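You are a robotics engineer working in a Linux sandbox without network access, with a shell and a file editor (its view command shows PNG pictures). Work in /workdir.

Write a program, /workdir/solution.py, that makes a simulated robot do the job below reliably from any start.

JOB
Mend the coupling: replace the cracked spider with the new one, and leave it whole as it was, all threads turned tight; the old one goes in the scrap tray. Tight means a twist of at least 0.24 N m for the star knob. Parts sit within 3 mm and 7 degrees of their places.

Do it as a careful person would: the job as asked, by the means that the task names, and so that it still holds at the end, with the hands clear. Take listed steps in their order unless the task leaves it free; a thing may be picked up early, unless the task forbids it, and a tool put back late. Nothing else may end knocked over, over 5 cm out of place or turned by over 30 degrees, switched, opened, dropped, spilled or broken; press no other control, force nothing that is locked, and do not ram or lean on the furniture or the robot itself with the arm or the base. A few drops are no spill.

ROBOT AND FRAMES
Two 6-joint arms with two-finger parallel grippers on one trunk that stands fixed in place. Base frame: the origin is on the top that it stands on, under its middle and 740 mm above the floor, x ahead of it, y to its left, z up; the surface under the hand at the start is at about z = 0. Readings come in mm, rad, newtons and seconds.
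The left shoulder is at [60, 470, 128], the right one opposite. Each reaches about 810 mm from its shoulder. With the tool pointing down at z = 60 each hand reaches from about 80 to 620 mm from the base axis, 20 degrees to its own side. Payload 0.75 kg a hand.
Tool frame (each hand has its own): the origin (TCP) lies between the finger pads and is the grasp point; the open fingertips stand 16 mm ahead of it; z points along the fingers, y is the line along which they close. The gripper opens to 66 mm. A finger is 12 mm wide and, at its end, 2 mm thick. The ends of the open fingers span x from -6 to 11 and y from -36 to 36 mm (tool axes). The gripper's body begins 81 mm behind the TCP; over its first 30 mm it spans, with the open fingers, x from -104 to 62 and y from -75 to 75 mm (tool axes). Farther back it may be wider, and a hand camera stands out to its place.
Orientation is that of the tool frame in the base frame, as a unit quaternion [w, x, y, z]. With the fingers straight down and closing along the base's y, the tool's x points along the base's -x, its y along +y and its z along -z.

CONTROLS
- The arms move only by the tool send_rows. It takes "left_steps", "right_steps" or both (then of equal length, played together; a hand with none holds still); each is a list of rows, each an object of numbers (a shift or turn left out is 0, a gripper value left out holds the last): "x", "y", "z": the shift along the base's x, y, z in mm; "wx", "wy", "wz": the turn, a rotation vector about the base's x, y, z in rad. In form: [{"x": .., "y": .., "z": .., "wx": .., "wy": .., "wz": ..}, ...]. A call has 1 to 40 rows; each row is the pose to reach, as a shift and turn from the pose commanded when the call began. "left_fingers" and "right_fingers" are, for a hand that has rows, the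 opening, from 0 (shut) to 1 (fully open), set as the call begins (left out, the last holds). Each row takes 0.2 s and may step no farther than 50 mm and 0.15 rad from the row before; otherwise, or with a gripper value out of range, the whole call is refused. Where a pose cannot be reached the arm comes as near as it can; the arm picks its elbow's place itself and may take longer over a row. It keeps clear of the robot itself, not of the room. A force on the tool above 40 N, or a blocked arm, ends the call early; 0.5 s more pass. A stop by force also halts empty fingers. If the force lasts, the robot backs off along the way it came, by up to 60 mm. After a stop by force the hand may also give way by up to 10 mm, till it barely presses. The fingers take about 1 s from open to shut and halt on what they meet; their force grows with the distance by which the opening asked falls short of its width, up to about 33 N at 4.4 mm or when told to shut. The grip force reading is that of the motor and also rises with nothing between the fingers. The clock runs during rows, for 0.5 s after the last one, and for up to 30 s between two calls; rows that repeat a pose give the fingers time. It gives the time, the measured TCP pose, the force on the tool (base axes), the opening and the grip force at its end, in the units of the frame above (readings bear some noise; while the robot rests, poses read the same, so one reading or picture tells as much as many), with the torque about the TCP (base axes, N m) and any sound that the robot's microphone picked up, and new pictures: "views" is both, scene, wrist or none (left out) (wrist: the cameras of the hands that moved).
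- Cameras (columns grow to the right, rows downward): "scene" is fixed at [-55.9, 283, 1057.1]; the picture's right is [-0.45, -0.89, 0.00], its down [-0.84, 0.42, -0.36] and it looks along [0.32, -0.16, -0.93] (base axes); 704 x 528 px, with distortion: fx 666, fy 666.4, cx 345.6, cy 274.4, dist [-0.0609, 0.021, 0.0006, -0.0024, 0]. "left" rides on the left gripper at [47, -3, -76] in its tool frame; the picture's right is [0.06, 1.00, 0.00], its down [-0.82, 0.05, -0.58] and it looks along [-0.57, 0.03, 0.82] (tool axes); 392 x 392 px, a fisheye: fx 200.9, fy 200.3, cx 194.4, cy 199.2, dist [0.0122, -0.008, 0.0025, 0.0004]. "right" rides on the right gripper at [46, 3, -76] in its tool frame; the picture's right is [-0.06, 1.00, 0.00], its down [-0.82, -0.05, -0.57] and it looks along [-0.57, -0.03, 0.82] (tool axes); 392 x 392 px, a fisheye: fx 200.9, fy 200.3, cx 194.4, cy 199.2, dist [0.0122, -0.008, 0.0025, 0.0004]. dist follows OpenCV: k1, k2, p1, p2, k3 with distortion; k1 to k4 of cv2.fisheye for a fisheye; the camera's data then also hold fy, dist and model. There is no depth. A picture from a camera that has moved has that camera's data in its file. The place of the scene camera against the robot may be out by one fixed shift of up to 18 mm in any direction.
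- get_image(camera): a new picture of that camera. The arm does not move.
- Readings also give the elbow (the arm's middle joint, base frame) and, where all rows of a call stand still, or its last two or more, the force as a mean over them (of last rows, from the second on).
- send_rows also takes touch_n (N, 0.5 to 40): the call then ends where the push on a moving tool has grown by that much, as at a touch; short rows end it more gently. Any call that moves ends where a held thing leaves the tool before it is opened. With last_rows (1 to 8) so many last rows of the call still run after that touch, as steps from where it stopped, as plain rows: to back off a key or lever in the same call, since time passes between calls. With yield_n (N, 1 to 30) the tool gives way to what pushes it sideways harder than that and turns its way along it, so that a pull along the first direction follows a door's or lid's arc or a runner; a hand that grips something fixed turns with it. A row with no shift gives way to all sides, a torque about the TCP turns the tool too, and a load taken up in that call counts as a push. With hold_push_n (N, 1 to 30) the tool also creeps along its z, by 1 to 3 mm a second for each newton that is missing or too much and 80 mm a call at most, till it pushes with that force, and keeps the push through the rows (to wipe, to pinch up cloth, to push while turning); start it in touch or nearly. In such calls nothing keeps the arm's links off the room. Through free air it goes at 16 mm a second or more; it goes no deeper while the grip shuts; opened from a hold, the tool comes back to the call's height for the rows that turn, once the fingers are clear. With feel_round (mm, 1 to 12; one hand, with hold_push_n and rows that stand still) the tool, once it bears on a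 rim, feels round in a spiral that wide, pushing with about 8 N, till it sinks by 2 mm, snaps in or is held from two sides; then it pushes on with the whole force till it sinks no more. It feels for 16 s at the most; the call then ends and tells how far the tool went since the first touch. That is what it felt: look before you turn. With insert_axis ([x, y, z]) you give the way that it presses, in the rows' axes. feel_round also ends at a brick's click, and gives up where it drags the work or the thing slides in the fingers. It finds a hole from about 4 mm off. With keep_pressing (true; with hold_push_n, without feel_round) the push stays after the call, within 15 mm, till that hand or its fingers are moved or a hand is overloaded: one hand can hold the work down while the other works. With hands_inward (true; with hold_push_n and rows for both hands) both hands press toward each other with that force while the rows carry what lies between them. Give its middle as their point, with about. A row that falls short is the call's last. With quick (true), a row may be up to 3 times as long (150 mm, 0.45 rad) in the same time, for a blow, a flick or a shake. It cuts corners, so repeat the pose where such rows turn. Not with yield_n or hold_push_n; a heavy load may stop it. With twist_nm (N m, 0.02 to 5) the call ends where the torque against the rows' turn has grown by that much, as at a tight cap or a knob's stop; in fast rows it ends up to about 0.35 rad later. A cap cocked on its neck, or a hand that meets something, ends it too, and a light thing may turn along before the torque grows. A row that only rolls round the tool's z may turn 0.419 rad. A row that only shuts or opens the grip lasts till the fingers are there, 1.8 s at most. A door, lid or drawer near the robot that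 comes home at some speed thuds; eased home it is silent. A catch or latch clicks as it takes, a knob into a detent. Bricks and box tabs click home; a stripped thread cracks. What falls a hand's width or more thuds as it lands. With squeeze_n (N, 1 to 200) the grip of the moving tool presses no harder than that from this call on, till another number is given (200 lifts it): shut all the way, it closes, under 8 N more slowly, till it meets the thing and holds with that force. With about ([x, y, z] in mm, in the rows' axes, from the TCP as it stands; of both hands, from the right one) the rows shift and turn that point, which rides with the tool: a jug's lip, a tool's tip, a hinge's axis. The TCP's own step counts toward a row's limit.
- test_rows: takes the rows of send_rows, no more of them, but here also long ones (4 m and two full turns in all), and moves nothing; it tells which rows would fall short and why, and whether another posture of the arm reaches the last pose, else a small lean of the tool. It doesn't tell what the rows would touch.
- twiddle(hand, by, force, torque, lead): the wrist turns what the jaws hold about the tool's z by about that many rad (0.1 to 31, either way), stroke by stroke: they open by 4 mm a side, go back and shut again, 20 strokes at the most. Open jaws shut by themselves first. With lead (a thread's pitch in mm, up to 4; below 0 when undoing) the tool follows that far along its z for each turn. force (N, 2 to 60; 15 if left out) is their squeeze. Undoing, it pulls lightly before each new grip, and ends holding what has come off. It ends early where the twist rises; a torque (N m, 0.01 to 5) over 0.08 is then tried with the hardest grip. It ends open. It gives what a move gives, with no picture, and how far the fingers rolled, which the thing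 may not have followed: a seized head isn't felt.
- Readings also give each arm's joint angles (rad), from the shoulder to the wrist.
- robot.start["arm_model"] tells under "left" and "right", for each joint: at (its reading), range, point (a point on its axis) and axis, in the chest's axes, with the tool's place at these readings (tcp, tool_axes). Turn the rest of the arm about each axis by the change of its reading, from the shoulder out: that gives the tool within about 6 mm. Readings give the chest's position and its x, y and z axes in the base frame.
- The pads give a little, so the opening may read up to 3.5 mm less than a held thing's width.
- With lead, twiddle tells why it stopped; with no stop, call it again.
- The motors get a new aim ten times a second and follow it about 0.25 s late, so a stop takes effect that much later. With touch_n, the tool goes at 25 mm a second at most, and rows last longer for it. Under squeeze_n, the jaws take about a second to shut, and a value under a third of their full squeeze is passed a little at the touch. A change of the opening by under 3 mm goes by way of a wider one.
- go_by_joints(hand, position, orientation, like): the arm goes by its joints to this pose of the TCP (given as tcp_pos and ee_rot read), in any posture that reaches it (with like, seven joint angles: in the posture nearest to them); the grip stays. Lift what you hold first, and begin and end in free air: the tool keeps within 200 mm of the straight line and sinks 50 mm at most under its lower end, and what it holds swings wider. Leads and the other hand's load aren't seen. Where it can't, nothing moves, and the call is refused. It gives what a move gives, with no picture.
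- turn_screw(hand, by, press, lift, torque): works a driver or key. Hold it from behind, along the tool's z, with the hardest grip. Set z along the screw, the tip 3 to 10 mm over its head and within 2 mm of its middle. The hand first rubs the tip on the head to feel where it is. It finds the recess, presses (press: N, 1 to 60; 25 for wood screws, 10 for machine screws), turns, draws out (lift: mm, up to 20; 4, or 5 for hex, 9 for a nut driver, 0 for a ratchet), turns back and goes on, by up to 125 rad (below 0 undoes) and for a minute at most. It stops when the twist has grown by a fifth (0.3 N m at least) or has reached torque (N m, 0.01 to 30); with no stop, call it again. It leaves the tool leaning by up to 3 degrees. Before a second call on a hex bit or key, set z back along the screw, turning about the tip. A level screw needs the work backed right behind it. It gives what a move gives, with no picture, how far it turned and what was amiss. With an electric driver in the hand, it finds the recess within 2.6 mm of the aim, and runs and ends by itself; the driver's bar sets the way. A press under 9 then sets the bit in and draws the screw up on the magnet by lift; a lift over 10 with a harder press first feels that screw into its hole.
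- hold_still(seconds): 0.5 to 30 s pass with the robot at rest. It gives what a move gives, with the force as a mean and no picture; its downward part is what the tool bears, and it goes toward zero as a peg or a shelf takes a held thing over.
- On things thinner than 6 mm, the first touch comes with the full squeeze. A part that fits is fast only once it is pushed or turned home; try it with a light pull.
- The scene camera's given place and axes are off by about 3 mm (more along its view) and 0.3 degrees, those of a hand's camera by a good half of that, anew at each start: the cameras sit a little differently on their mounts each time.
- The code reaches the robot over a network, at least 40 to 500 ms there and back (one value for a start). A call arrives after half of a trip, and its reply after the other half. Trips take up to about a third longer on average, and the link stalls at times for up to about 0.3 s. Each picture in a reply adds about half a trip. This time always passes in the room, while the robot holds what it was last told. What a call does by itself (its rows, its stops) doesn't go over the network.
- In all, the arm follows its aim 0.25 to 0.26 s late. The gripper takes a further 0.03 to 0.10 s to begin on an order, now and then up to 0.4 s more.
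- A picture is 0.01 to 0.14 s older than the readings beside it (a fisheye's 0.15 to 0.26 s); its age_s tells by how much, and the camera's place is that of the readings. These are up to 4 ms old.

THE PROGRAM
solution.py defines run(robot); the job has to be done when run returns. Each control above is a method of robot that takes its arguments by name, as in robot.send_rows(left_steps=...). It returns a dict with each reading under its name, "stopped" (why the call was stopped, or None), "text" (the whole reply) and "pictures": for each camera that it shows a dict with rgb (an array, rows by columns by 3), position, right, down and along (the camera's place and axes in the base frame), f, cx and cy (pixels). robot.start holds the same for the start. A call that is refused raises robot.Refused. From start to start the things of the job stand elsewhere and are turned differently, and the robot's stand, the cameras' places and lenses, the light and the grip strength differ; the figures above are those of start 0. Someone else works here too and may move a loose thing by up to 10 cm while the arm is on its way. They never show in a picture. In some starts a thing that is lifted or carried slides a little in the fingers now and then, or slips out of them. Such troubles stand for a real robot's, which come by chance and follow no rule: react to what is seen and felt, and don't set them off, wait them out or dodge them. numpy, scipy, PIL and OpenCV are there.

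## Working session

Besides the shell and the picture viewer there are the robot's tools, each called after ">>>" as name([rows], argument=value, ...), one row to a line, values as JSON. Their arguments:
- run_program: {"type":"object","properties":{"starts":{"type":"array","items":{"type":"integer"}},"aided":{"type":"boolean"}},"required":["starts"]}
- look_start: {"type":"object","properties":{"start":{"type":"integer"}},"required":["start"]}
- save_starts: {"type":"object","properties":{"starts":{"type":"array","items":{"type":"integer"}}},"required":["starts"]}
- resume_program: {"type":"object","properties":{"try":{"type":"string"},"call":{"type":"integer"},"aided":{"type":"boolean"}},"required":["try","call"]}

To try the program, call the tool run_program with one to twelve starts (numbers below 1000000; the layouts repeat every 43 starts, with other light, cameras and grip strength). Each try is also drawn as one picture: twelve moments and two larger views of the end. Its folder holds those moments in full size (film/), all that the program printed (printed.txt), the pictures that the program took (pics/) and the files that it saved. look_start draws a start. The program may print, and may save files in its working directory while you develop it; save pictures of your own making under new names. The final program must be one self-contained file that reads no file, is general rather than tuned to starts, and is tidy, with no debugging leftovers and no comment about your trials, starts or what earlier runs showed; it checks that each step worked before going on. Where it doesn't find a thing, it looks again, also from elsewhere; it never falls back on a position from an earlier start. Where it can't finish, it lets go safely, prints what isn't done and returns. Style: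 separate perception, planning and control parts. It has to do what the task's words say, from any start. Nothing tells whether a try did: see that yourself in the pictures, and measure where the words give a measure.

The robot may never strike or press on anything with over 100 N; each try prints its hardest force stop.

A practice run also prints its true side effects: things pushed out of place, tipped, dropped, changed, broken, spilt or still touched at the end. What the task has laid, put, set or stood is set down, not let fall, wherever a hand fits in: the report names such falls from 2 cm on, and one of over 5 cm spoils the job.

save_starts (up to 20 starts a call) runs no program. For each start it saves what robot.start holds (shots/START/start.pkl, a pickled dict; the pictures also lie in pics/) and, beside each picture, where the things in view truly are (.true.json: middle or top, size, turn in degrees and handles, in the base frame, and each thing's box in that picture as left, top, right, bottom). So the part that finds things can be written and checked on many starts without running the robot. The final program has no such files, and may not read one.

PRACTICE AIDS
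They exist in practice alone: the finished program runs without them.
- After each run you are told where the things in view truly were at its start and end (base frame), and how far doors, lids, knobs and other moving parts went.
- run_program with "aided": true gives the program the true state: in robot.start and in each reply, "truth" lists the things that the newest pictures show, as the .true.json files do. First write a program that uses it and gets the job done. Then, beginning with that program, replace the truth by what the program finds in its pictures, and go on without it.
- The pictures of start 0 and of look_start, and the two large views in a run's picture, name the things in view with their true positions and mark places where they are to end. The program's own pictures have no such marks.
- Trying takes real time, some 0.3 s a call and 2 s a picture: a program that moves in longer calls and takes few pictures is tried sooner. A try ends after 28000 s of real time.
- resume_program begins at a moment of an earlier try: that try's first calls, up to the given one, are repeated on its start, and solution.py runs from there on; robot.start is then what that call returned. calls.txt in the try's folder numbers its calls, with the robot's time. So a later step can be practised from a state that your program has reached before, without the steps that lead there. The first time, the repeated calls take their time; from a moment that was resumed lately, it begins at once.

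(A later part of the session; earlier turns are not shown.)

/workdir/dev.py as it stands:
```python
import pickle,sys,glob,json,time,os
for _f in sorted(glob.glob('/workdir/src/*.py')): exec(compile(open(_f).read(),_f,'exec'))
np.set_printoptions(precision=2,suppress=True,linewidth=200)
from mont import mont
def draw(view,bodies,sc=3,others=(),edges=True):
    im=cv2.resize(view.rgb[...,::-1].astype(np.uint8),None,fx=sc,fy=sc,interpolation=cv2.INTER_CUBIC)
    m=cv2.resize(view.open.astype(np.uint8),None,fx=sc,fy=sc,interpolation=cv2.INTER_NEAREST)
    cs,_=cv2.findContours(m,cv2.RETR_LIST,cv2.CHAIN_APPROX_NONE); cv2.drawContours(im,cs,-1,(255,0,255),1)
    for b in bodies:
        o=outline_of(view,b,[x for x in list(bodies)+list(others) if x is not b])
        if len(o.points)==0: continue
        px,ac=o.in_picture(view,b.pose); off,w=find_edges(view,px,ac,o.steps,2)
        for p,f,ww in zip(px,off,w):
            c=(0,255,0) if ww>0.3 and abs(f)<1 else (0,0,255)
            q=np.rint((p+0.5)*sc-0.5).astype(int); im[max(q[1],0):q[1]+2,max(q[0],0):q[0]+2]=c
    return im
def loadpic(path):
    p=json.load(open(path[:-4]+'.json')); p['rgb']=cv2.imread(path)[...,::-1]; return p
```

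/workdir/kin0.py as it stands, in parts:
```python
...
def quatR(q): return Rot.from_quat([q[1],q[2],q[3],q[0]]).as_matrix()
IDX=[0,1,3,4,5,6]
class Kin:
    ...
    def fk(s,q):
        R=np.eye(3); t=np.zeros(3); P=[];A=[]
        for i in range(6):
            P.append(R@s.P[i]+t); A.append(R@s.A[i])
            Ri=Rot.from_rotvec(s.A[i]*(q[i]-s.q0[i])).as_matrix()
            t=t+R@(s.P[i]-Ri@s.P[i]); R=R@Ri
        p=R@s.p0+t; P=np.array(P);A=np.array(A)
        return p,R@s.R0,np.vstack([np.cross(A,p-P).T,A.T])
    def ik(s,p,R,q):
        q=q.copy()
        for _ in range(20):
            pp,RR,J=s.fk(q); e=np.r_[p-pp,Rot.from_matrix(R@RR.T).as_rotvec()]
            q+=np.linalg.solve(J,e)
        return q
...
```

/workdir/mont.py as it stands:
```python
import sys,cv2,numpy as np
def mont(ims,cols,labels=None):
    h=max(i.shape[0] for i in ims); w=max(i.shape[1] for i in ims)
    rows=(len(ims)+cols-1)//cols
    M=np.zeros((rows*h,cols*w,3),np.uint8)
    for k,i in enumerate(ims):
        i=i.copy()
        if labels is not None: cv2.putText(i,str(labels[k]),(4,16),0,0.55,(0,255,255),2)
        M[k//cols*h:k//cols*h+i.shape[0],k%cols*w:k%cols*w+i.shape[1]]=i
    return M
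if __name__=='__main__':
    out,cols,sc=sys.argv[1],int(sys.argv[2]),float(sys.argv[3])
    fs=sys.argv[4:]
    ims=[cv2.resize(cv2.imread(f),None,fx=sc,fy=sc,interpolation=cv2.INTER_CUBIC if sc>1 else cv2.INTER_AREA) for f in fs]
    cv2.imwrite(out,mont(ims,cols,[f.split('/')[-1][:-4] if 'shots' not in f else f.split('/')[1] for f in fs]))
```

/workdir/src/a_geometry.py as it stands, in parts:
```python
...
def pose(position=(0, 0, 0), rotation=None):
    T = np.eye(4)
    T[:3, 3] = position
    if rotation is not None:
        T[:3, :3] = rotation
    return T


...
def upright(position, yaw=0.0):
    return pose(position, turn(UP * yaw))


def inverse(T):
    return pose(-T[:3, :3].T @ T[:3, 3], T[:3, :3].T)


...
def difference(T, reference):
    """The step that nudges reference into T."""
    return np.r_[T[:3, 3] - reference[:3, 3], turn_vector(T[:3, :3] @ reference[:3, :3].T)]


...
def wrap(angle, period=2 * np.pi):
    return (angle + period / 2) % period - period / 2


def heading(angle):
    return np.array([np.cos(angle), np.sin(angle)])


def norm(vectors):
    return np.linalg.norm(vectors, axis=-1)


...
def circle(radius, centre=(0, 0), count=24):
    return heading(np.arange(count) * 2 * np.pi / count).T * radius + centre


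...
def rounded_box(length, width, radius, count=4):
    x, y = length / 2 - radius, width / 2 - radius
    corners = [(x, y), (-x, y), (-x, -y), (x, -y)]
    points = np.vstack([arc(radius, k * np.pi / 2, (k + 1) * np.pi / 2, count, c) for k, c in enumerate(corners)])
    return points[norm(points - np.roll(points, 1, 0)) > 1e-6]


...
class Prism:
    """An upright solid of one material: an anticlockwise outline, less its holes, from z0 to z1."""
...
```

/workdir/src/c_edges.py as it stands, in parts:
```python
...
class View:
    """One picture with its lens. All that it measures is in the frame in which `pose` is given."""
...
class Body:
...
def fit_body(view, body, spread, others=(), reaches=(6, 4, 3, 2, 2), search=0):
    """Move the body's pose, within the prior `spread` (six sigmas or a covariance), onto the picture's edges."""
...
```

View /workdir/v/a.png

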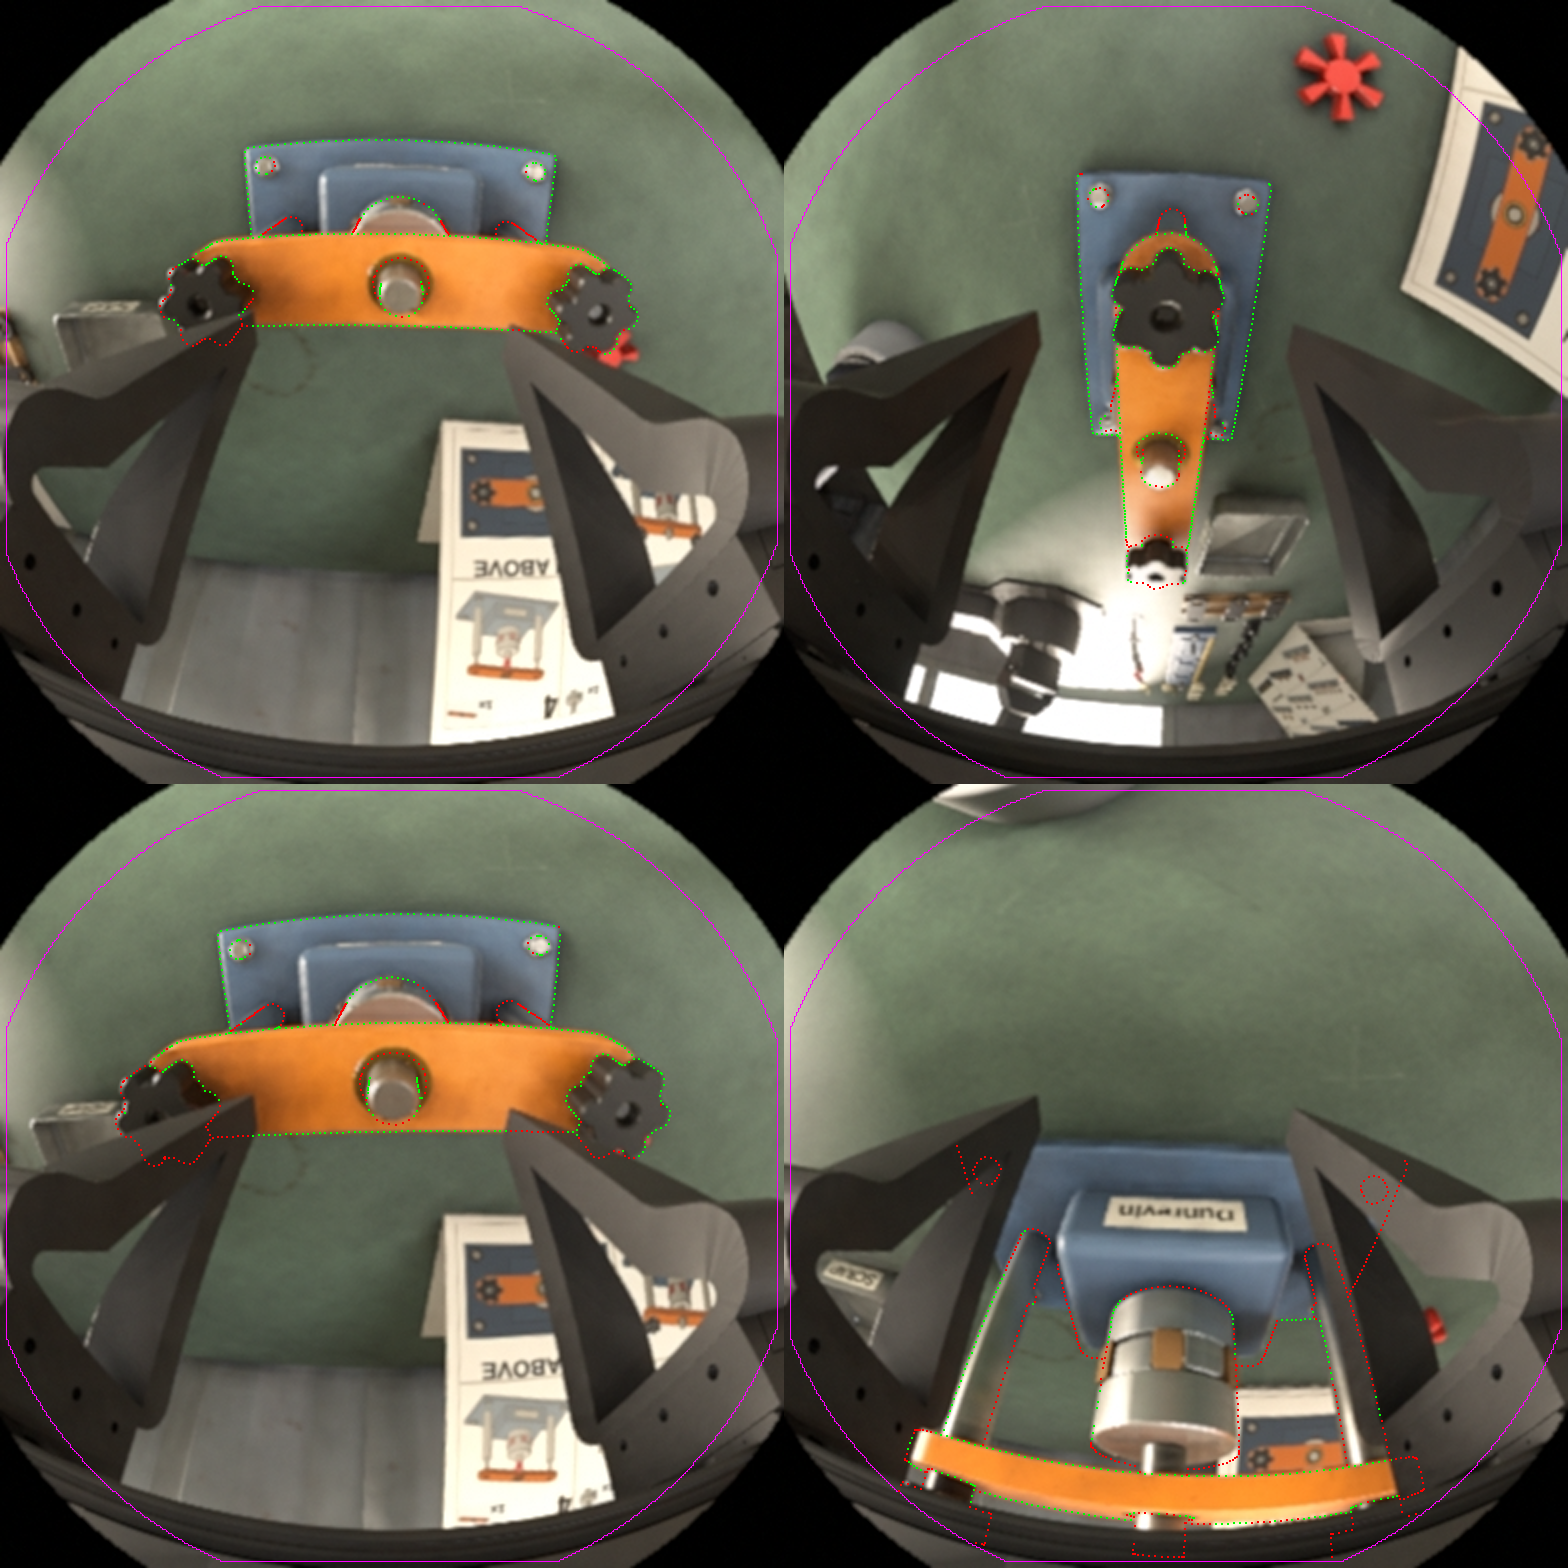

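```bash
cd /workdir; cat > /tmp/e.py <<'E'
exec(open('dev.py').read())
from kin0 import Kin,quatR,IDX
def knob_outline(rc=13.5,rl=4.5,core=13.5):
    a=np.arange(72)*2*np.pi/72
    d=wrap(a,np.pi/3); disc=rl**2-(rc*np.sin(d))**2
    r=np.maximum(core,np.where(disc>0,rc*np.cos(d)+np.sqrt(np.abs(disc)),0))
    return heading(a).T*r[:,None]
S=[Prism(BLUE,rounded_box(210,120,2),0,10),Prism(BLUE,rounded_box(90,76,6),10,55,trust=0),Prism(STEEL,circle(26),55,113,trust=0),Prism(STEEL,circle(8),113,151,trust=0),Prism(ORANGE,rounded_box(186,36,18,9),125,137,[circle(11)]),Prism(BRASS,circle(11),125,137)]
for s in (-1,1):
    S+=[Prism(STEEL,circle(8,(75*s,0)),10,125,trust=0),Prism(BLACK,knob_outline()+(75*s,0),146,158),Prism(BLACK,circle(9,(75*s,0)),137,146)]
    for t in (-1,1): S.append(Prism(STEEL,circle(6,(90*s,46*t),12),10,16,trust=0))
st=pickle.load(open('shots/0/start.pkl','rb')); L=pickle.load(open('runs/005_start0/log.pkl','rb'))
k=Kin(st,'left')
for r in [st]+[l[3] for l in L]:
    if 'left' not in r['pictures']: continue
    v=View(r['pictures']['left']); b=Body(S,upright((245,50,0),90*DEG))
    f=fit_body(v,b,[20,20,20,.1,.1,.1],search=25,reaches=(8,6,4,3,2,2))
    T=pose(r['left_tcp_pos'],quatR(r['left_ee_rot'])); Tt=b.pose@inverse(f.pose)@T
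    d=difference(Tt,T); q=np.array(r['left_joint angles'])[IDX]; J=k.fk(q)[2]
    print(q,d[:3],d[3:]/DEG,'dq',np.linalg.solve(J,d)/DEG,f.count,round(f.support,2), (inverse(T)@v.pose)[:3,3])
E
python3 /tmp/e.py
```

```text
[ 0.86  0.07  1.22 -0.    1.87  0.86] [-4.27 -0.14  6.83] [-0.12 -0.82 -2.82] dq [ 0.84 -0.6  -0.59 -0.6   0.57 -2.16] 238 0.92 [ 46.2   -3.02 -76.57]
[ 1.15  0.35  1.16 -0.    1.64  1.15] [-1.13  4.52  6.14] [-0.35 -0.26 -2.5 ] dq [-0.05 -1.3   0.8  -0.12  0.06 -2.56] 291 0.81 [ 46.15  -3.13 -76.34]
[1.16 0.36 1.14 0.01 1.64 1.16] [-3.91 -0.81  2.08] [-0.33 -0.35 -2.6 ] dq [ 0.57 -0.5   0.38 -0.18 -0.31 -2.05] 295 0.79 [ 46.01  -3.11 -76.39]
[1.08 0.11 1.55 0.01 1.47 1.08] [-5.36 -8.83  4.44] [-0.4  -0.37 -2.86] dq [ 1.36  0.58 -1.61 -0.13  0.51 -1.49] 314 0.82 [ 46.01  -2.73 -76.68]
[1.07 0.11 1.57 0.02 1.46 0.28] [-2.35  0.57  3.76] [-0.77 -0.84 -1.06] dq [ 0.45 -1.08  0.7  -0.36 -0.68 -0.59] 248 0.68 [ 46.14  -2.6  -76.43]
[ 1.06  0.11  1.57  0.02  1.46 -0.51] [0.33 0.04 4.59] [-0.91 -0.57 -0.62] dq [-0.02 -0.77  0.13 -0.06 -0.42 -0.63] 317 0.83 [ 46.26  -2.5  -76.3 ]
[ 1.16  0.35  1.25  0.01  1.55 -0.42] [0.34 5.6  1.65] [-1.   -0.89 -2.65] dq [-0.13 -2.03  2.78 -0.43 -2.01 -2.79] 344 0.73 [ 46.2   -2.51 -76.45]
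[ 1.16  0.36  1.23  0.01  1.56 -1.19] [ 0.52 -2.45  1.49] [-1.07 -0.7  -1.3 ] dq [ 0.16 -0.42  0.36 -0.22 -1.19 -1.14] 315 0.74 [ 46.17  -2.34 -76.57]
[ 1.16  0.36  1.21 -0.02  1.58  0.36] [-1.6   0.91  1.35] [-0.91 -0.14 -3.91] dq [ 0.06 -1.07  1.38  0.17 -1.27 -3.82] 338 0.79 [ 45.84  -3.13 -76.36]
[ 1.16  0.36  1.22 -0.02  1.57  1.16] [-3.34 -1.04  3.09] [-0.39 -0.29 -4.18] dq [ 0.5  -0.51  0.2  -0.16 -0.22 -3.68] 308 0.74 [ 46.24  -2.87 -76.64]
[ 1.16  0.36  1.22 -0.01  1.57  1.95] [-5.25 -2.13  1.59] [-0.63  0.04 -4.06] dq [ 0.6  -0.51  0.47  0.24 -0.57 -3.45] 282 0.66 [ 46.13  -3.36 -76.48]
[ 1.16  0.36  1.24 -0.02  1.55  2.73] [-4.59 -3.53  1.28] [-0.52  0.54 -4.32] dq [ 0.41  0.03 -0.3   0.67 -0.08 -3.92] 344 0.75 [ 46.81  -3.28 -76.75]
[1.15 0.36 1.21 0.03 1.6  1.16] [-4.03 -1.53  2.18] [-0.32 -0.37 -1.22] dq [ 0.64 -0.37  0.15 -0.22 -0.2  -0.59] 287 0.72 [ 46.17  -3.08 -76.61]
[1.29 0.3  1.32 0.01 1.54 1.28] [2.39 1.46 4.9 ] [-0.96  1.21 -2.44] dq [-0.97 -0.61 -0.03  1.38  0.09 -3.48] 160 0.5 [ 46.24  -2.99 -76.49]
[ 1.36  0.27  1.57 -0.01  1.31  1.36] [1.66 0.26 7.62] [-1.11 -0.53 -3.  ] dq [-0.09 -1.15  0.19 -0.3  -0.26 -3.01] 160 0.51 [ 46.08  -2.99 -76.48]
[ 1.36  0.31  1.69 -0.    1.11  1.36] [-3.28  2.01  8.22] [-1.3  -0.3  -3.74] dq [ 0.34 -1.88  1.21  0.09 -0.67 -3.44] 174 0.6 [ 46.19  -2.88 -76.12]
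[1.36 0.27 1.36 0.   1.54 1.36] [-5.36  1.5  -6.24] [-1.    0.57 -2.63] dq [ 0.34 -1.06  2.71  0.69 -2.52 -2.33] 213 0.62 [ 46.16  -3.15 -76.36]
[0.7  0.03 1.61 0.02 1.51 0.69] [-8.13 -3.91  5.68] [-0.11 -0.76 -2.66] dq [ 1.5  -1.17  0.34 -0.41  0.2  -1.12] 116 0.94 [ 46.13  -3.19 -76.23]
[0.7  0.14 1.94 0.01 1.04 0.7 ] [-3.64 -2.66  1.34] [-0.37 -2.74 -2.11] dq [ 1.48 -1.63  2.   -1.69 -2.7   0.18] 47 0.94 [ 46.14  -2.99 -76.61]
```

```bash
cd /workdir; cat > solution.py <<'E'
import sys; sys.path.insert(0,'/workdir')
import numpy as np, pickle, os, time
from kin0 import *
LOG=[]
DOWN=np.diag([-1.,1,-1])
def Rz(a): return Rot.from_euler('z',a).as_matrix()
def run(robot):
    st={'r':robot.start}; s0=robot.start; t0=time.time(); print('t0',t0)
    fx=np.array([t['centre'] for t in s0['truth'] if t['name']=='bearing bridge'][0]); 
    side='left' if fx[1]>=0 else 'right'; other='right' if side=='left' else 'left'; sg=1 if side=='left' else -1
    K={s:Kin(s0,s) for s in ('left','right')}
    C={s:(np.array(s0[s+'_tcp_pos']),quatR(s0[s+'_ee_rot'])) for s in K}
    def path(side,poses,tag='',**k):
        p0,R0=C[side]
        rows=[dict(zip(['x','y','z','wx','wy','wz'],map(float,np.r_[p-p0,Rot.from_matrix(R@R0.T).as_rotvec()]))) for p,R in poses]
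        r=robot.send_rows(**{side+'_steps':rows},**k); C[side]=poses[-1]
        st['r']=r; LOG.append((side,tag,C[side],r)); return r
    def line(side,p,R,hold=0):
        p0,R0=C[side]; dp=np.array(p)-p0; dw=Rot.from_matrix(R@R0.T).as_rotvec()
        n=max(1,int(np.ceil(max(np.linalg.norm(dp)/35,np.linalg.norm(dw)/0.13))))
        return [(p0+dp*min(1,(i+1)/n),Rot.from_rotvec(dw*min(1,(i+1)/n)).as_matrix()@R0) for i in range(n+hold)]
    path(other,line(other,[280,-350*sg,300],DOWN))
    P=[fx[0],fx[1],190]; R=Rz(-sg*0.6)@DOWN
    r=path(side,line(side,P,R,2),'first',views='wrist')
    k=K[side]; q=k.ik(np.array(P),R,np.array(r[side+'_joint angles'])[IDX])
    for j in range(6):
        for s in (1,-1):
            d=np.zeros(6); d[j]=s*(0.03 if j<3 else 0.08)
            path(side,[k.fk(q+d*f)[:2] for f in (1,1,0.5,0,0,0)],f'j{j}{s}',views='wrist')
    amp=np.array([8,16,20,16,10,8])/1000
    for pattern in ([1,-.85,.7,-.55,.4,-.25,.1,0],[1.5,1.5,-1.1,-1.1,.7,.7,-.35,-.35,0],[2,-1.7,1.4,-1.1,.8,-.5,.2,0]):
        for s in (1,-1):
            path(side,[k.fk(q+amp*f*s)[:2] for f in pattern],'dither')
    path(side,line(side,[fx[0]-100,fx[1]+sg*200,150],DOWN,2),'table',views='wrist')
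    for w in (0.75,0.5,0.25,0):
        path(side,[C[side]]*4,f'w{w}',views='wrist',**{side+'_fingers':w})
    print(robot.hold_still(seconds=0.5)['text'])
    print(robot.test_rows(**{side+'_steps':[{'x':500}]}))
    g=robot.get_image(camera=side); print(g.keys(), g['text'])
    pickle.dump((s0,LOG),open('log.pkl','wb')); print('t1',time.time(),time.time()-t0)
E
```

```text
(no output)
```

>>> run_program(starts=[0,2,4,7], aided=true)

```text
start 0: the program crashed; ended at 36 s after 19 calls; force stops 0; side effects: none; picture: runs/006_start0/film.png
truly, at the start (base frame, mm): new spider middle [340.0, 231.0, 8.0], turned 11.0 degrees; upper hub middle [245.0, 50.0, 114.0], turned -90.0 degrees; bearing bridge middle [245.0, 50.0, 131.0], turned -90.0 degrees; star knob middle [245.0, 125.0, 148.0], turned -90.0 degrees; star knob middle [245.0, -25.0, 148.0], turned -90.0 degrees; cracked spider middle [245.0, 50.0, 83.0], turned -90.0 degrees; scrap tray top [345.0, -200.0, 4.0], turned -94.0 degrees; scrap tray middle [345.0, -200.0, 15.0], turned -94.0 degrees; leaflet middle [525.0, 298.0, 133.0], turned -93.0 degrees; inner plate middle [305.0, -400.0, 16.0], turned -89.0 degrees; inner plate middle [365.0, -400.0, 16.0], turned -92.0 degrees; plate rest middle [365.0, -400.0, 7.0], turned -90.0 degrees
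truly, at the end (base frame, mm): new spider middle [340.0, 231.0, 8.0], turned 11.0 degrees; upper hub middle [245.0, 50.0, 114.0], turned -90.0 degrees; bearing bridge middle [245.0, 50.0, 131.0], turned -90.0 degrees; star knob middle [245.0, 125.0, 148.0], turned -90.0 degrees; star knob middle [245.0, -25.0, 148.0], turned -90.0 degrees; cracked spider middle [245.0, 50.0, 83.0], turned -90.0 degrees; scrap tray top [345.0, -200.0, 4.0], turned -94.0 degrees; inner plate middle [305.0, -400.0, 16.0], turned -89.0 degrees; inner plate middle [365.0, -400.0, 16.0], turned -92.0 degrees; plate rest middle [365.0, -400.0, 7.0], turned -90.0 degrees; scrap tray middle [345.0, -200.0, 15.0], turned -94.0 degrees; inner plate middle [425.0, -400.0, 16.0], turned -89.0 degrees; pin link middle [210.0, -505.0, 23.0], turned -93.0 degrees; bush link middle [415.0, -520.0, 14.0], turned -88.0 degrees; leaflet middle [525.0, 298.0, 133.0], turned -93.0 degrees; pin link middle [210.0, -635.0, 23.0], turned -86.0 degrees
t0 1797918608.0017352
Traceback (most recent call last):
  File "solution.py", line 33, in run
    path(side,[k.fk(q+amp*f*s)[:2] for f in pattern],'dither')
    ~~~~^^^^^^^^^^^^^^^^^^^^^^^^^^^^^^^^^^^^^^^^^^^^^^^^^^^^^^
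  File "solution.py", line 16, in path
    r=robot.send_rows(**{side+'_steps':rows},**k); C[side]=poses[-1]
Refused: row 2 steps farther than a row can; nothing moved

start 2: the program crashed; ended at 36 s after 19 calls; force stops 0; side effects: none; picture: runs/006_start2/film.png
truly, at the start (base frame, mm): new spider middle [221.0, 182.0, 8.0], turned 168.0 degrees; upper hub middle [245.0, -50.0, 114.0], turned -90.0 degrees; bearing bridge middle [245.0, -50.0, 131.0], turned -90.0 degrees; star knob middle [245.0, 25.0, 148.0], turned -90.0 degrees; star knob middle [245.0, -125.0, 148.0], turned -90.0 degrees; cracked spider middle [245.0, -50.0, 83.0], turned -90.0 degrees; scrap tray top [223.0, -220.0, 4.0], turned 14.0 degrees; scrap tray middle [223.0, -220.0, 15.0], turned 14.0 degrees; leaflet middle [489.0, 229.0, 133.0], turned -84.0 degrees; inner plate middle [305.0, -500.0, 16.0], turned -89.0 degrees; inner plate middle [365.0, -500.0, 16.0], turned -92.0 degrees; plate rest middle [365.0, -500.0, 7.0], turned -90.0 degrees; inner plate middle [425.0, -500.0, 16.0], turned -89.0 degrees
truly, at the end (base frame, mm): new spider middle [221.0, 182.0, 8.0], turned 168.0 degrees; upper hub middle [245.0, -50.0, 114.0], turned -90.0 degrees; bearing bridge middle [245.0, -50.0, 131.0], turned -90.0 degrees; star knob middle [245.0, 25.0, 148.0], turned -90.0 degrees; star knob middle [245.0, -125.0, 148.0], turned -90.0 degrees; cracked spider middle [245.0, -50.0, 83.0], turned -90.0 degrees; scrap tray top [223.0, -220.0, 4.0], turned 14.0 degrees; scrap tray middle [223.0, -220.0, 15.0], turned 14.0 degrees; leaflet middle [489.0, 229.0, 133.0], turned -84.0 degrees
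t0 1797918609.0026822
Traceback (most recent call last):
  File "solution.py", line 33, in run
    path(side,[k.fk(q+amp*f*s)[:2] for f in pattern],'dither')
    ~~~~^^^^^^^^^^^^^^^^^^^^^^^^^^^^^^^^^^^^^^^^^^^^^^^^^^^^^^
  File "solution.py", line 16, in path
    r=robot.send_rows(**{side+'_steps':rows},**k); C[side]=poses[-1]
Refused: row 2 steps farther than a row can; nothing moved

start 4: the program crashed; ended at 38 s after 19 calls; force stops 0; side effects: none; picture: runs/006_start4/film.png
truly, at the start (base frame, mm): new spider middle [420.0, 54.0, 8.0], turned 158.0 degrees; upper hub middle [295.0, 100.0, 114.0], turned -90.0 degrees; bearing bridge middle [295.0, 100.0, 131.0], turned -90.0 degrees; star knob middle [295.0, 175.0, 148.0], turned -90.0 degrees; star knob middle [295.0, 25.0, 148.0], turned -90.0 degrees; cracked spider middle [295.0, 100.0, 83.0], turned -90.0 degrees; scrap tray top [395.0, -150.0, 4.0], turned -94.0 degrees; pin link middle [260.0, -455.0, 23.0], turned -93.0 degrees; inner plate middle [355.0, -350.0, 16.0], turned -89.0 degrees; pin link middle [260.0, -585.0, 23.0], turned -86.0 degrees; inner plate middle [415.0, -350.0, 16.0], turned -92.0 degrees; bush link middle [465.0, -470.0, 14.0], turned -88.0 degrees; plate rest middle [415.0, -350.0, 7.0], turned -90.0 degrees; inner plate middle [475.0, -350.0, 16.0], turned -89.0 degrees; bush link middle [469.0, -600.0, 14.0], turned -94.0 degrees; pin cap middle [260.0, -705.0, 8.0], turned 90.0 degrees
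truly, at the end (base frame, mm): new spider middle [420.0, 54.0, 8.0], turned 158.0 degrees; upper hub middle [295.0, 100.0, 114.0], turned -90.0 degrees; bearing bridge middle [295.0, 100.0, 131.0], turned -90.0 degrees; star knob middle [295.0, 175.0, 148.0], turned -90.0 degrees; star knob middle [295.0, 25.0, 148.0], turned -90.0 degrees; cracked spider middle [295.0, 100.0, 83.0], turned -90.0 degrees; scrap tray top [395.0, -150.0, 4.0], turned -94.0 degrees; inner plate middle [355.0, -350.0, 16.0], turned -89.0 degrees; pin link middle [260.0, -455.0, 23.0], turned -93.0 degrees; inner plate middle [415.0, -350.0, 16.0], turned -92.0 degrees; scrap tray middle [395.0, -150.0, 15.0], turned -94.0 degrees; plate rest middle [415.0, -350.0, 7.0], turned -90.0 degrees; inner plate middle [475.0, -350.0, 16.0], turned -89.0 degrees; bush link middle [465.0, -470.0, 14.0], turned -88.0 degrees; pin link middle [260.0, -585.0, 23.0], turned -86.0 degrees; leaflet middle [623.0, 325.0, 133.0], turned -88.0 degrees
t0 1797918606.4260688
Traceback (most recent call last):
  File "solution.py", line 33, in run
    path(side,[k.fk(q+amp*f*s)[:2] for f in pattern],'dither')
    ~~~~^^^^^^^^^^^^^^^^^^^^^^^^^^^^^^^^^^^^^^^^^^^^^^^^^^^^^^
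  File "solution.py", line 16, in path
    r=robot.send_rows(**{side+'_steps':rows},**k); C[side]=poses[-1]
Refused: row 2 steps farther than a row can; nothing moved

start 7: the program crashed; ended at 37 s after 19 calls; force stops 0; side effects: none; picture: runs/006_start7/film.png
truly, at the start (base frame, mm): new spider middle [207.0, -3.0, 8.0], turned 108.0 degrees; upper hub middle [295.0, -50.0, 114.0], turned -90.0 degrees; bearing bridge middle [295.0, -50.0, 131.0], turned -90.0 degrees; star knob middle [295.0, 25.0, 148.0], turned -90.0 degrees; star knob middle [295.0, -125.0, 148.0], turned -90.0 degrees; cracked spider middle [295.0, -50.0, 83.0], turned -90.0 degrees; scrap tray top [395.0, -300.0, 4.0], turned -94.0 degrees; scrap tray middle [395.0, -300.0, 15.0], turned -94.0 degrees; leaflet middle [552.0, 223.0, 133.0], turned -96.0 degrees; inner plate middle [355.0, -500.0, 16.0], turned -89.0 degrees; inner plate middle [415.0, -500.0, 16.0], turned -92.0 degrees; plate rest middle [415.0, -500.0, 7.0], turned -90.0 degrees
truly, at the end (base frame, mm): new spider middle [207.0, -3.0, 8.0], turned 108.0 degrees; upper hub middle [295.0, -50.0, 114.0], turned -90.0 degrees; bearing bridge middle [295.0, -50.0, 131.0], turned -90.0 degrees; star knob middle [295.0, 25.0, 148.0], turned -90.0 degrees; star knob middle [295.0, -125.0, 148.0], turned -90.0 degrees; cracked spider middle [295.0, -50.0, 83.0], turned -90.0 degrees; scrap tray top [395.0, -300.0, 4.0], turned -94.0 degrees; scrap tray middle [395.0, -300.0, 15.0], turned -94.0 degrees; leaflet middle [552.0, 223.0, 133.0], turned -96.0 degrees
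t0 1797918606.908391
Traceback (most recent call last):
  File "solution.py", line 33, in run
    path(side,[k.fk(q+amp*f*s)[:2] for f in pattern],'dither')
    ~~~~^^^^^^^^^^^^^^^^^^^^^^^^^^^^^^^^^^^^^^^^^^^^^^^^^^^^^^
  File "solution.py", line 16, in path
    r=robot.send_rows(**{side+'_steps':rows},**k); C[side]=poses[-1]
Refused: row 2 steps farther than a row can; nothing moved
```

```bash
cd /workdir; ls runs; grep -h '^t[01]' runs/00[6-9]*/printed.txt; tail -n 32 runs/006*/printed.txt | cut -c1-600
```

```text
002_start1
005_start0
006_start0
006_start2
006_start4
006_start7
t0 1797918608.0017352
t0 1797918609.0026822
t0 1797918606.4260688
t0 1797918606.908391
==> runs/006_start0/printed.txt <==
t0 1797918608.0017352
Traceback (most recent call last):
  File "solution.py", line 33, in run
    path(side,[k.fk(q+amp*f*s)[:2] for f in pattern],'dither')
    ~~~~^^^^^^^^^^^^^^^^^^^^^^^^^^^^^^^^^^^^^^^^^^^^^^^^^^^^^^
  File "solution.py", line 16, in path
    r=robot.send_rows(**{side+'_steps':rows},**k); C[side]=poses[-1]
Refused: row 2 steps farther than a row can; nothing moved

==> runs/006_start2/printed.txt <==
t0 1797918609.0026822
Traceback (most recent call last):
  File "solution.py", line 33, in run
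    path(side,[k.fk(q+amp*f*s)[:2] for f in pattern],'dither')
    ~~~~^^^^^^^^^^^^^^^^^^^^^^^^^^^^^^^^^^^^^^^^^^^^^^^^^^^^^^
  File "solution.py", line 16, in path
    r=robot.send_rows(**{side+'_steps':rows},**k); C[side]=poses[-1]
Refused: row 2 steps farther than a row can; nothing moved

==> runs/006_start4/printed.txt <==
t0 1797918606.4260688
Traceback (most recent call last):
  File "solution.py", line 33, in run
    path(side,[k.fk(q+amp*f*s)[:2] for f in pattern],'dither')
    ~~~~^^^^^^^^^^^^^^^^^^^^^^^^^^^^^^^^^^^^^^^^^^^^^^^^^^^^^^
  File "solution.py", line 16, in path
    r=robot.send_rows(**{side+'_steps':rows},**k); C[side]=poses[-1]
Refused: row 2 steps farther than a row can; nothing moved

==> runs/006_start7/printed.txt <==
t0 1797918606.908391
Traceback (most recent call last):
  File "solution.py", line 33, in run
    path(side,[k.fk(q+amp*f*s)[:2] for f in pattern],'dither')
    ~~~~^^^^^^^^^^^^^^^^^^^^^^^^^^^^^^^^^^^^^^^^^^^^^^^^^^^^^^
  File "solution.py", line 16, in path
    r=robot.send_rows(**{side+'_steps':rows},**k); C[side]=poses[-1]
Refused: row 2 steps farther than a row can; nothing moved
```

```bash
cd /workdir; cat > /tmp/e2.py <<'E'
src=open('/tmp/e.py').read().split("st=pickle")[0]; exec(src)
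for s,side,fx in [(0,'left',(245,50,0)),(2,'right',(245,-50,0)),(4,'left',(295,100,0)),(7,'right',(295,-50,0))]:
    st=pickle.load(open(f'shots/{s}/start.pkl','rb')); k=Kin(st,side)
    X=inverse(pose(st[side+'_tcp_pos'],quatR(st[side+'_ee_rot'])))@View(st['pictures'][side]).pose
    q=np.array(st[side+'_joint angles'])[IDX]; print(s,side)
    for fn in sorted(glob.glob(f'runs/006_start{s}/pics/*_{side}.png'))[1:]:
        v=View(loadpic(fn)); b=Body(S,upright(fx,90*DEG))
        f=fit_body(v,b,[20,20,20,.1,.1,.1],search=25,reaches=(8,6,4,3,2,2))
        T=v.pose@inverse(X); Tt=b.pose@inverse(f.pose)@T; q=k.ik(T[:3,3],T[:3,:3],q)
        d=difference(Tt,T); J=k.fk(q)[2]
        print(q/DEG,d[:3],d[3:]/DEG,'dq',np.linalg.solve(J,d)/DEG,f.count)
E
python3 /tmp/e2.py
```

```text
0 left
[65.98 19.53 70.78  0.14 90.28 31.95] [-2.2   0.48  1.29] [-0.81 -0.22 -2.62] dq [ 0.18 -0.92  1.15  0.11 -1.06 -2.44] 306
[66.23 19.56 70.6   0.16 89.81 31.95] [-1.7   0.4   1.29] [-0.83 -0.27 -2.62] dq [ 0.14 -0.88  1.1   0.09 -1.08 -2.49] 304
[65.83 19.76 70.51  0.35 89.93 31.64] [-1.48  0.6   1.15] [-0.87 -0.18 -2.55] dq [ 0.06 -0.9   1.15  0.18 -1.1  -2.5 ] 305
[65.88 21.19 70.51  0.24 89.82 31.7 ] [-2.01  0.21  1.29] [-0.77 -0.2  -2.62] dq [ 0.19 -0.81  1.    0.07 -0.95 -2.44] 333
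[65.92 19.22 70.79  0.25 89.54 31.68] [-1.63  0.4   1.15] [-0.82 -0.25 -2.63] dq [ 0.11 -0.86  1.09  0.12 -1.07 -2.52] 293
[65.89 19.57 70.81  0.27 89.99 31.65] [-2.16  0.43  1.3 ] [-0.72 -0.26 -2.6 ] dq [ 0.21 -0.85  1.04  0.04 -0.95 -2.39] 306
[65.9  19.57 70.53  0.37 89.66 31.65] [-2.03  0.36  1.55] [-0.83 -0.28 -2.61] dq [ 0.17 -0.9   1.07  0.1  -1.03 -2.44] 295
[66.02 19.57 70.57  0.24 89.66 31.79] [-1.9   0.27  1.25] [-0.83 -0.28 -2.63] dq [ 0.16 -0.88  1.1   0.09 -1.08 -2.47] 299
[66.03 19.65 70.56 -0.1  89.82 31.78] [-1.91  0.25  1.19] [-0.72 -0.24 -2.62] dq [ 0.17 -0.8   0.99  0.07 -0.95 -2.44] 303
[66.01 19.67 70.62  0.25 90.02 31.79] [-2.11  0.3   1.48] [-0.8  -0.26 -2.63] dq [ 0.19 -0.88  1.05  0.08 -1.   -2.44] 307
[66.02 19.67 70.72  0.26 89.24 31.82] [-2.03  0.3   1.2 ] [-0.77 -0.28 -2.63] dq [ 0.19 -0.85  1.07  0.07 -1.03 -2.45] 306
[66.06 19.66 70.81  0.26 89.27 32.03] [-1.62  0.42  1.22] [-0.83 -0.24 -2.59] dq [ 0.11 -0.87  1.1   0.13 -1.07 -2.49] 301
[66.01 19.68 70.78  0.27 89.89 31.23] [-2.09  0.25  1.36] [-0.81 -0.26 -2.61] dq [ 0.19 -0.87  1.07  0.08 -1.03 -2.42] 312
2 right
[66.01 19.78 70.68  0.31 89.99 31.94] [-0.95  2.32 -1.06] [-0.11 -1.35  1.31] dq [ 0.79  0.05  0.13 -1.28 -0.61 -0.52] 276
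[66.13 19.86 70.49  0.47 90.02 31.59] [-1.03  2.45 -1.17] [-0.12 -1.39  1.31] dq [ 0.82  0.06  0.12 -1.33 -0.63 -0.48] 291
[66.02 19.84 70.54  0.35 89.94 31.72] [-0.95  2.66 -1.31] [-0.22 -1.34  1.32] dq [ 0.82  0.19 -0.05 -1.32 -0.48 -0.5 ] 291
[66.01 20.98 70.55  0.38 89.78 31.69] [-0.97  2.74 -1.42] [-0.29 -1.27  1.31] dq [ 0.81  0.29 -0.18 -1.29 -0.35 -0.46] 304
[66.02 19.59 70.55  0.42 89.59 31.71] [-1.03  2.42 -0.98] [-0.24 -1.37  1.33] dq [ 0.83  0.14 -0.03 -1.35 -0.44 -0.5 ] 282
[65.98 19.56 71.14  0.36 89.77 31.66] [-1.33  2.44 -1.45] [-0.2  -1.37  1.34] dq [ 0.87  0.09  0.13 -1.34 -0.59 -0.46] 287
[66.01 19.68 70.81  0.39 89.6  31.69] [-1.16  2.48 -1.29] [-0.22 -1.36  1.3 ] dq [ 0.84  0.13  0.04 -1.33 -0.52 -0.45] 289
[66.05 19.61 70.99  0.64 89.7  31.72] [-0.85  2.71 -0.95] [-0.21 -1.36  1.31] dq [ 0.82  0.2  -0.13 -1.33 -0.42 -0.49] 288
[66.04 19.64 70.86  0.07 89.76 31.74] [-0.92  2.37 -1.07] [-0.15 -1.34  1.32] dq [ 0.79  0.08  0.08 -1.29 -0.57 -0.52] 279
[66.03 19.73 70.65  0.3  90.3  31.7 ] [-1.14  2.26 -1.4 ] [-0.19 -1.35  1.3 ] dq [ 0.83  0.07  0.15 -1.32 -0.59 -0.47] 276
[66.02 19.72 70.74  0.33 89.7  31.73] [-1.19  2.59 -1.08] [-0.24 -1.34  1.34] dq [ 0.85  0.17 -0.06 -1.32 -0.44 -0.48] 286
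[66.03 19.75 70.68  0.27 89.77 31.98] [-1.11  2.25 -1.09] [-0.13 -1.38  1.33] dq [ 0.82  0.02  0.18 -1.32 -0.64 -0.51] 277
[66.02 19.71 70.75  0.43 89.71 31.4 ] [-1.15  2.68 -1.07] [-0.22 -1.38  1.31] dq [ 0.86  0.17 -0.06 -1.35 -0.47 -0.45] 287
4 left
[57.44 15.13 76.45  0.3  88.14 23.09] [1.25 1.8  1.45] [ 1.11 -0.7  -2.6 ] dq [ 0.27  0.23 -0.62 -1.18  0.96 -2.29] 288
[57.61 15.13 76.75  0.32 87.85 23.09] [1.56 1.36 0.82] [ 1.06 -0.77 -2.59] dq [ 0.28  0.29 -0.58 -1.21  0.79 -2.27] 297
[57.42 15.16 76.83  0.31 87.78 23.07] [1.45 1.34 1.14] [ 1.09 -0.76 -2.57] dq [ 0.3   0.29 -0.65 -1.22  0.87 -2.22] 288
[57.4  16.54 76.81  0.5  87.75 23.05] [1.29 1.36 0.8 ] [ 1.05 -0.73 -2.64] dq [ 0.32  0.27 -0.55 -1.22  0.79 -2.25] 308
[57.39 14.9  76.93  0.49 87.73 23.04] [1.39 1.12 0.77] [ 1.08 -0.8  -2.57] dq [ 0.33  0.31 -0.61 -1.24  0.79 -2.19] 289
[57.43 15.17 77.47  0.49 87.59 23.09] [1.32 1.5  0.67] [ 1.26 -0.74 -2.61] dq [ 0.35  0.37 -0.67 -1.31  0.98 -2.19] 308
[57.44 15.13 76.66  0.48 87.71 23.09] [1.66 1.23 0.91] [ 1.08 -0.78 -2.58] dq [ 0.29  0.33 -0.66 -1.22  0.84 -2.25] 294
[57.45 15.2  76.76  0.53 87.8  23.09] [1.71 1.55 0.62] [ 0.98 -0.74 -2.59] dq [ 0.22  0.24 -0.48 -1.14  0.69 -2.33] 297
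[57.44 15.21 76.82  0.23 87.79 23.06] [1.34 1.13 1.03] [ 1.11 -0.78 -2.57] dq [ 0.34  0.32 -0.67 -1.25  0.88 -2.18] 295
[57.44 15.28 76.75  0.44 88.03 23.06] [1.27 1.49 0.81] [ 1.05 -0.76 -2.59] dq [ 0.31  0.23 -0.5  -1.21  0.76 -2.23] 291
[57.44 15.24 76.85  0.44 87.5  23.07] [1.42 1.26 0.9 ] [ 1.12 -0.78 -2.58] dq [ 0.32  0.32 -0.64 -1.25  0.86 -2.2 ] 301
[57.46 15.26 76.88  0.44 87.53 23.26] [1.53 1.54 0.76] [ 1.04 -0.74 -2.58] dq [ 0.26  0.25 -0.52 -1.18  0.77 -2.28] 301
[57.46 15.24 76.9   0.44 87.64 22.8 ] [1.65 1.34 0.53] [ 1.02 -0.75 -2.59] dq [ 0.26  0.29 -0.53 -1.17  0.72 -2.28] 298
7 right
[60.87 24.54 63.13  0.1  92.84 26.57] [ 4.13 -2.94  3.94] [-0.2   1.7  -1.68] dq [-1.19  0.74 -1.92  1.39  2.19  0.55] 261
[60.79 24.92 62.85  0.3  92.7  26.31] [ 4.36 -2.68  3.87] [-0.22  1.7  -1.65] dq [-1.19  0.83 -2.05  1.39  2.24  0.53] 267
[60.68 24.96 62.75  0.28 92.87 26.28] [ 4.38 -2.81  3.99] [-0.21  1.69 -1.65] dq [-1.2   0.8  -2.04  1.38  2.24  0.52] 266
[60.76 25.96 62.74  0.29 92.77 26.41] [ 4.42 -2.74  4.14] [-0.24  1.71 -1.69] dq [-1.2   0.83 -2.11  1.39  2.32  0.53] 269
[60.76 24.66 62.77  0.29 92.36 26.4 ] [ 4.39 -3.05  4.02] [-0.14  1.69 -1.65] dq [-1.22  0.7  -1.89  1.41  2.13  0.5 ] 272
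[60.74 25.01 62.73  0.28 92.85 26.39] [ 4.1  -3.02  3.88] [-0.21  1.71 -1.66] dq [-1.19  0.73 -1.9   1.4   2.19  0.54] 264
[60.76 25.06 62.19  0.27 92.83 26.4 ] [ 4.35 -2.93  3.71] [-0.14  1.7  -1.64] dq [-1.21  0.73 -1.87  1.42  2.09  0.51] 264
[60.77 25.11 62.34  0.59 92.67 26.27] [ 4.53 -2.99  3.9 ] [-0.21  1.72 -1.66] dq [-1.23  0.79 -2.    1.4   2.22  0.52] 268
[60.73 25.11 62.36  0.09 92.71 26.29] [ 4.52 -3.05  3.96] [-0.22  1.67 -1.66] dq [-1.21  0.78 -2.    1.35  2.23  0.52] 268
[60.72 25.06 62.54  0.37 93.24 26.26] [ 4.6  -2.89  4.07] [-0.2   1.7  -1.66] dq [-1.23  0.8  -2.05  1.39  2.25  0.51] 267
[60.72 25.13 62.43  0.32 92.75 26.28] [ 4.36 -3.13  4.  ] [-0.12  1.7  -1.66] dq [-1.23  0.67 -1.84  1.43  2.1   0.51] 268
[60.72 25.16 62.38  0.32 92.77 26.55] [ 4.33 -2.95  4.02] [-0.19  1.69 -1.62] dq [-1.2   0.76 -1.97  1.38  2.21  0.5 ] 268
[60.73 25.16 62.37  0.31 92.76 26.04] [ 4.38 -3.12  3.91] [-0.17  1.71 -1.65] dq [-1.22  0.72 -1.9   1.41  2.17  0.49] 272
```

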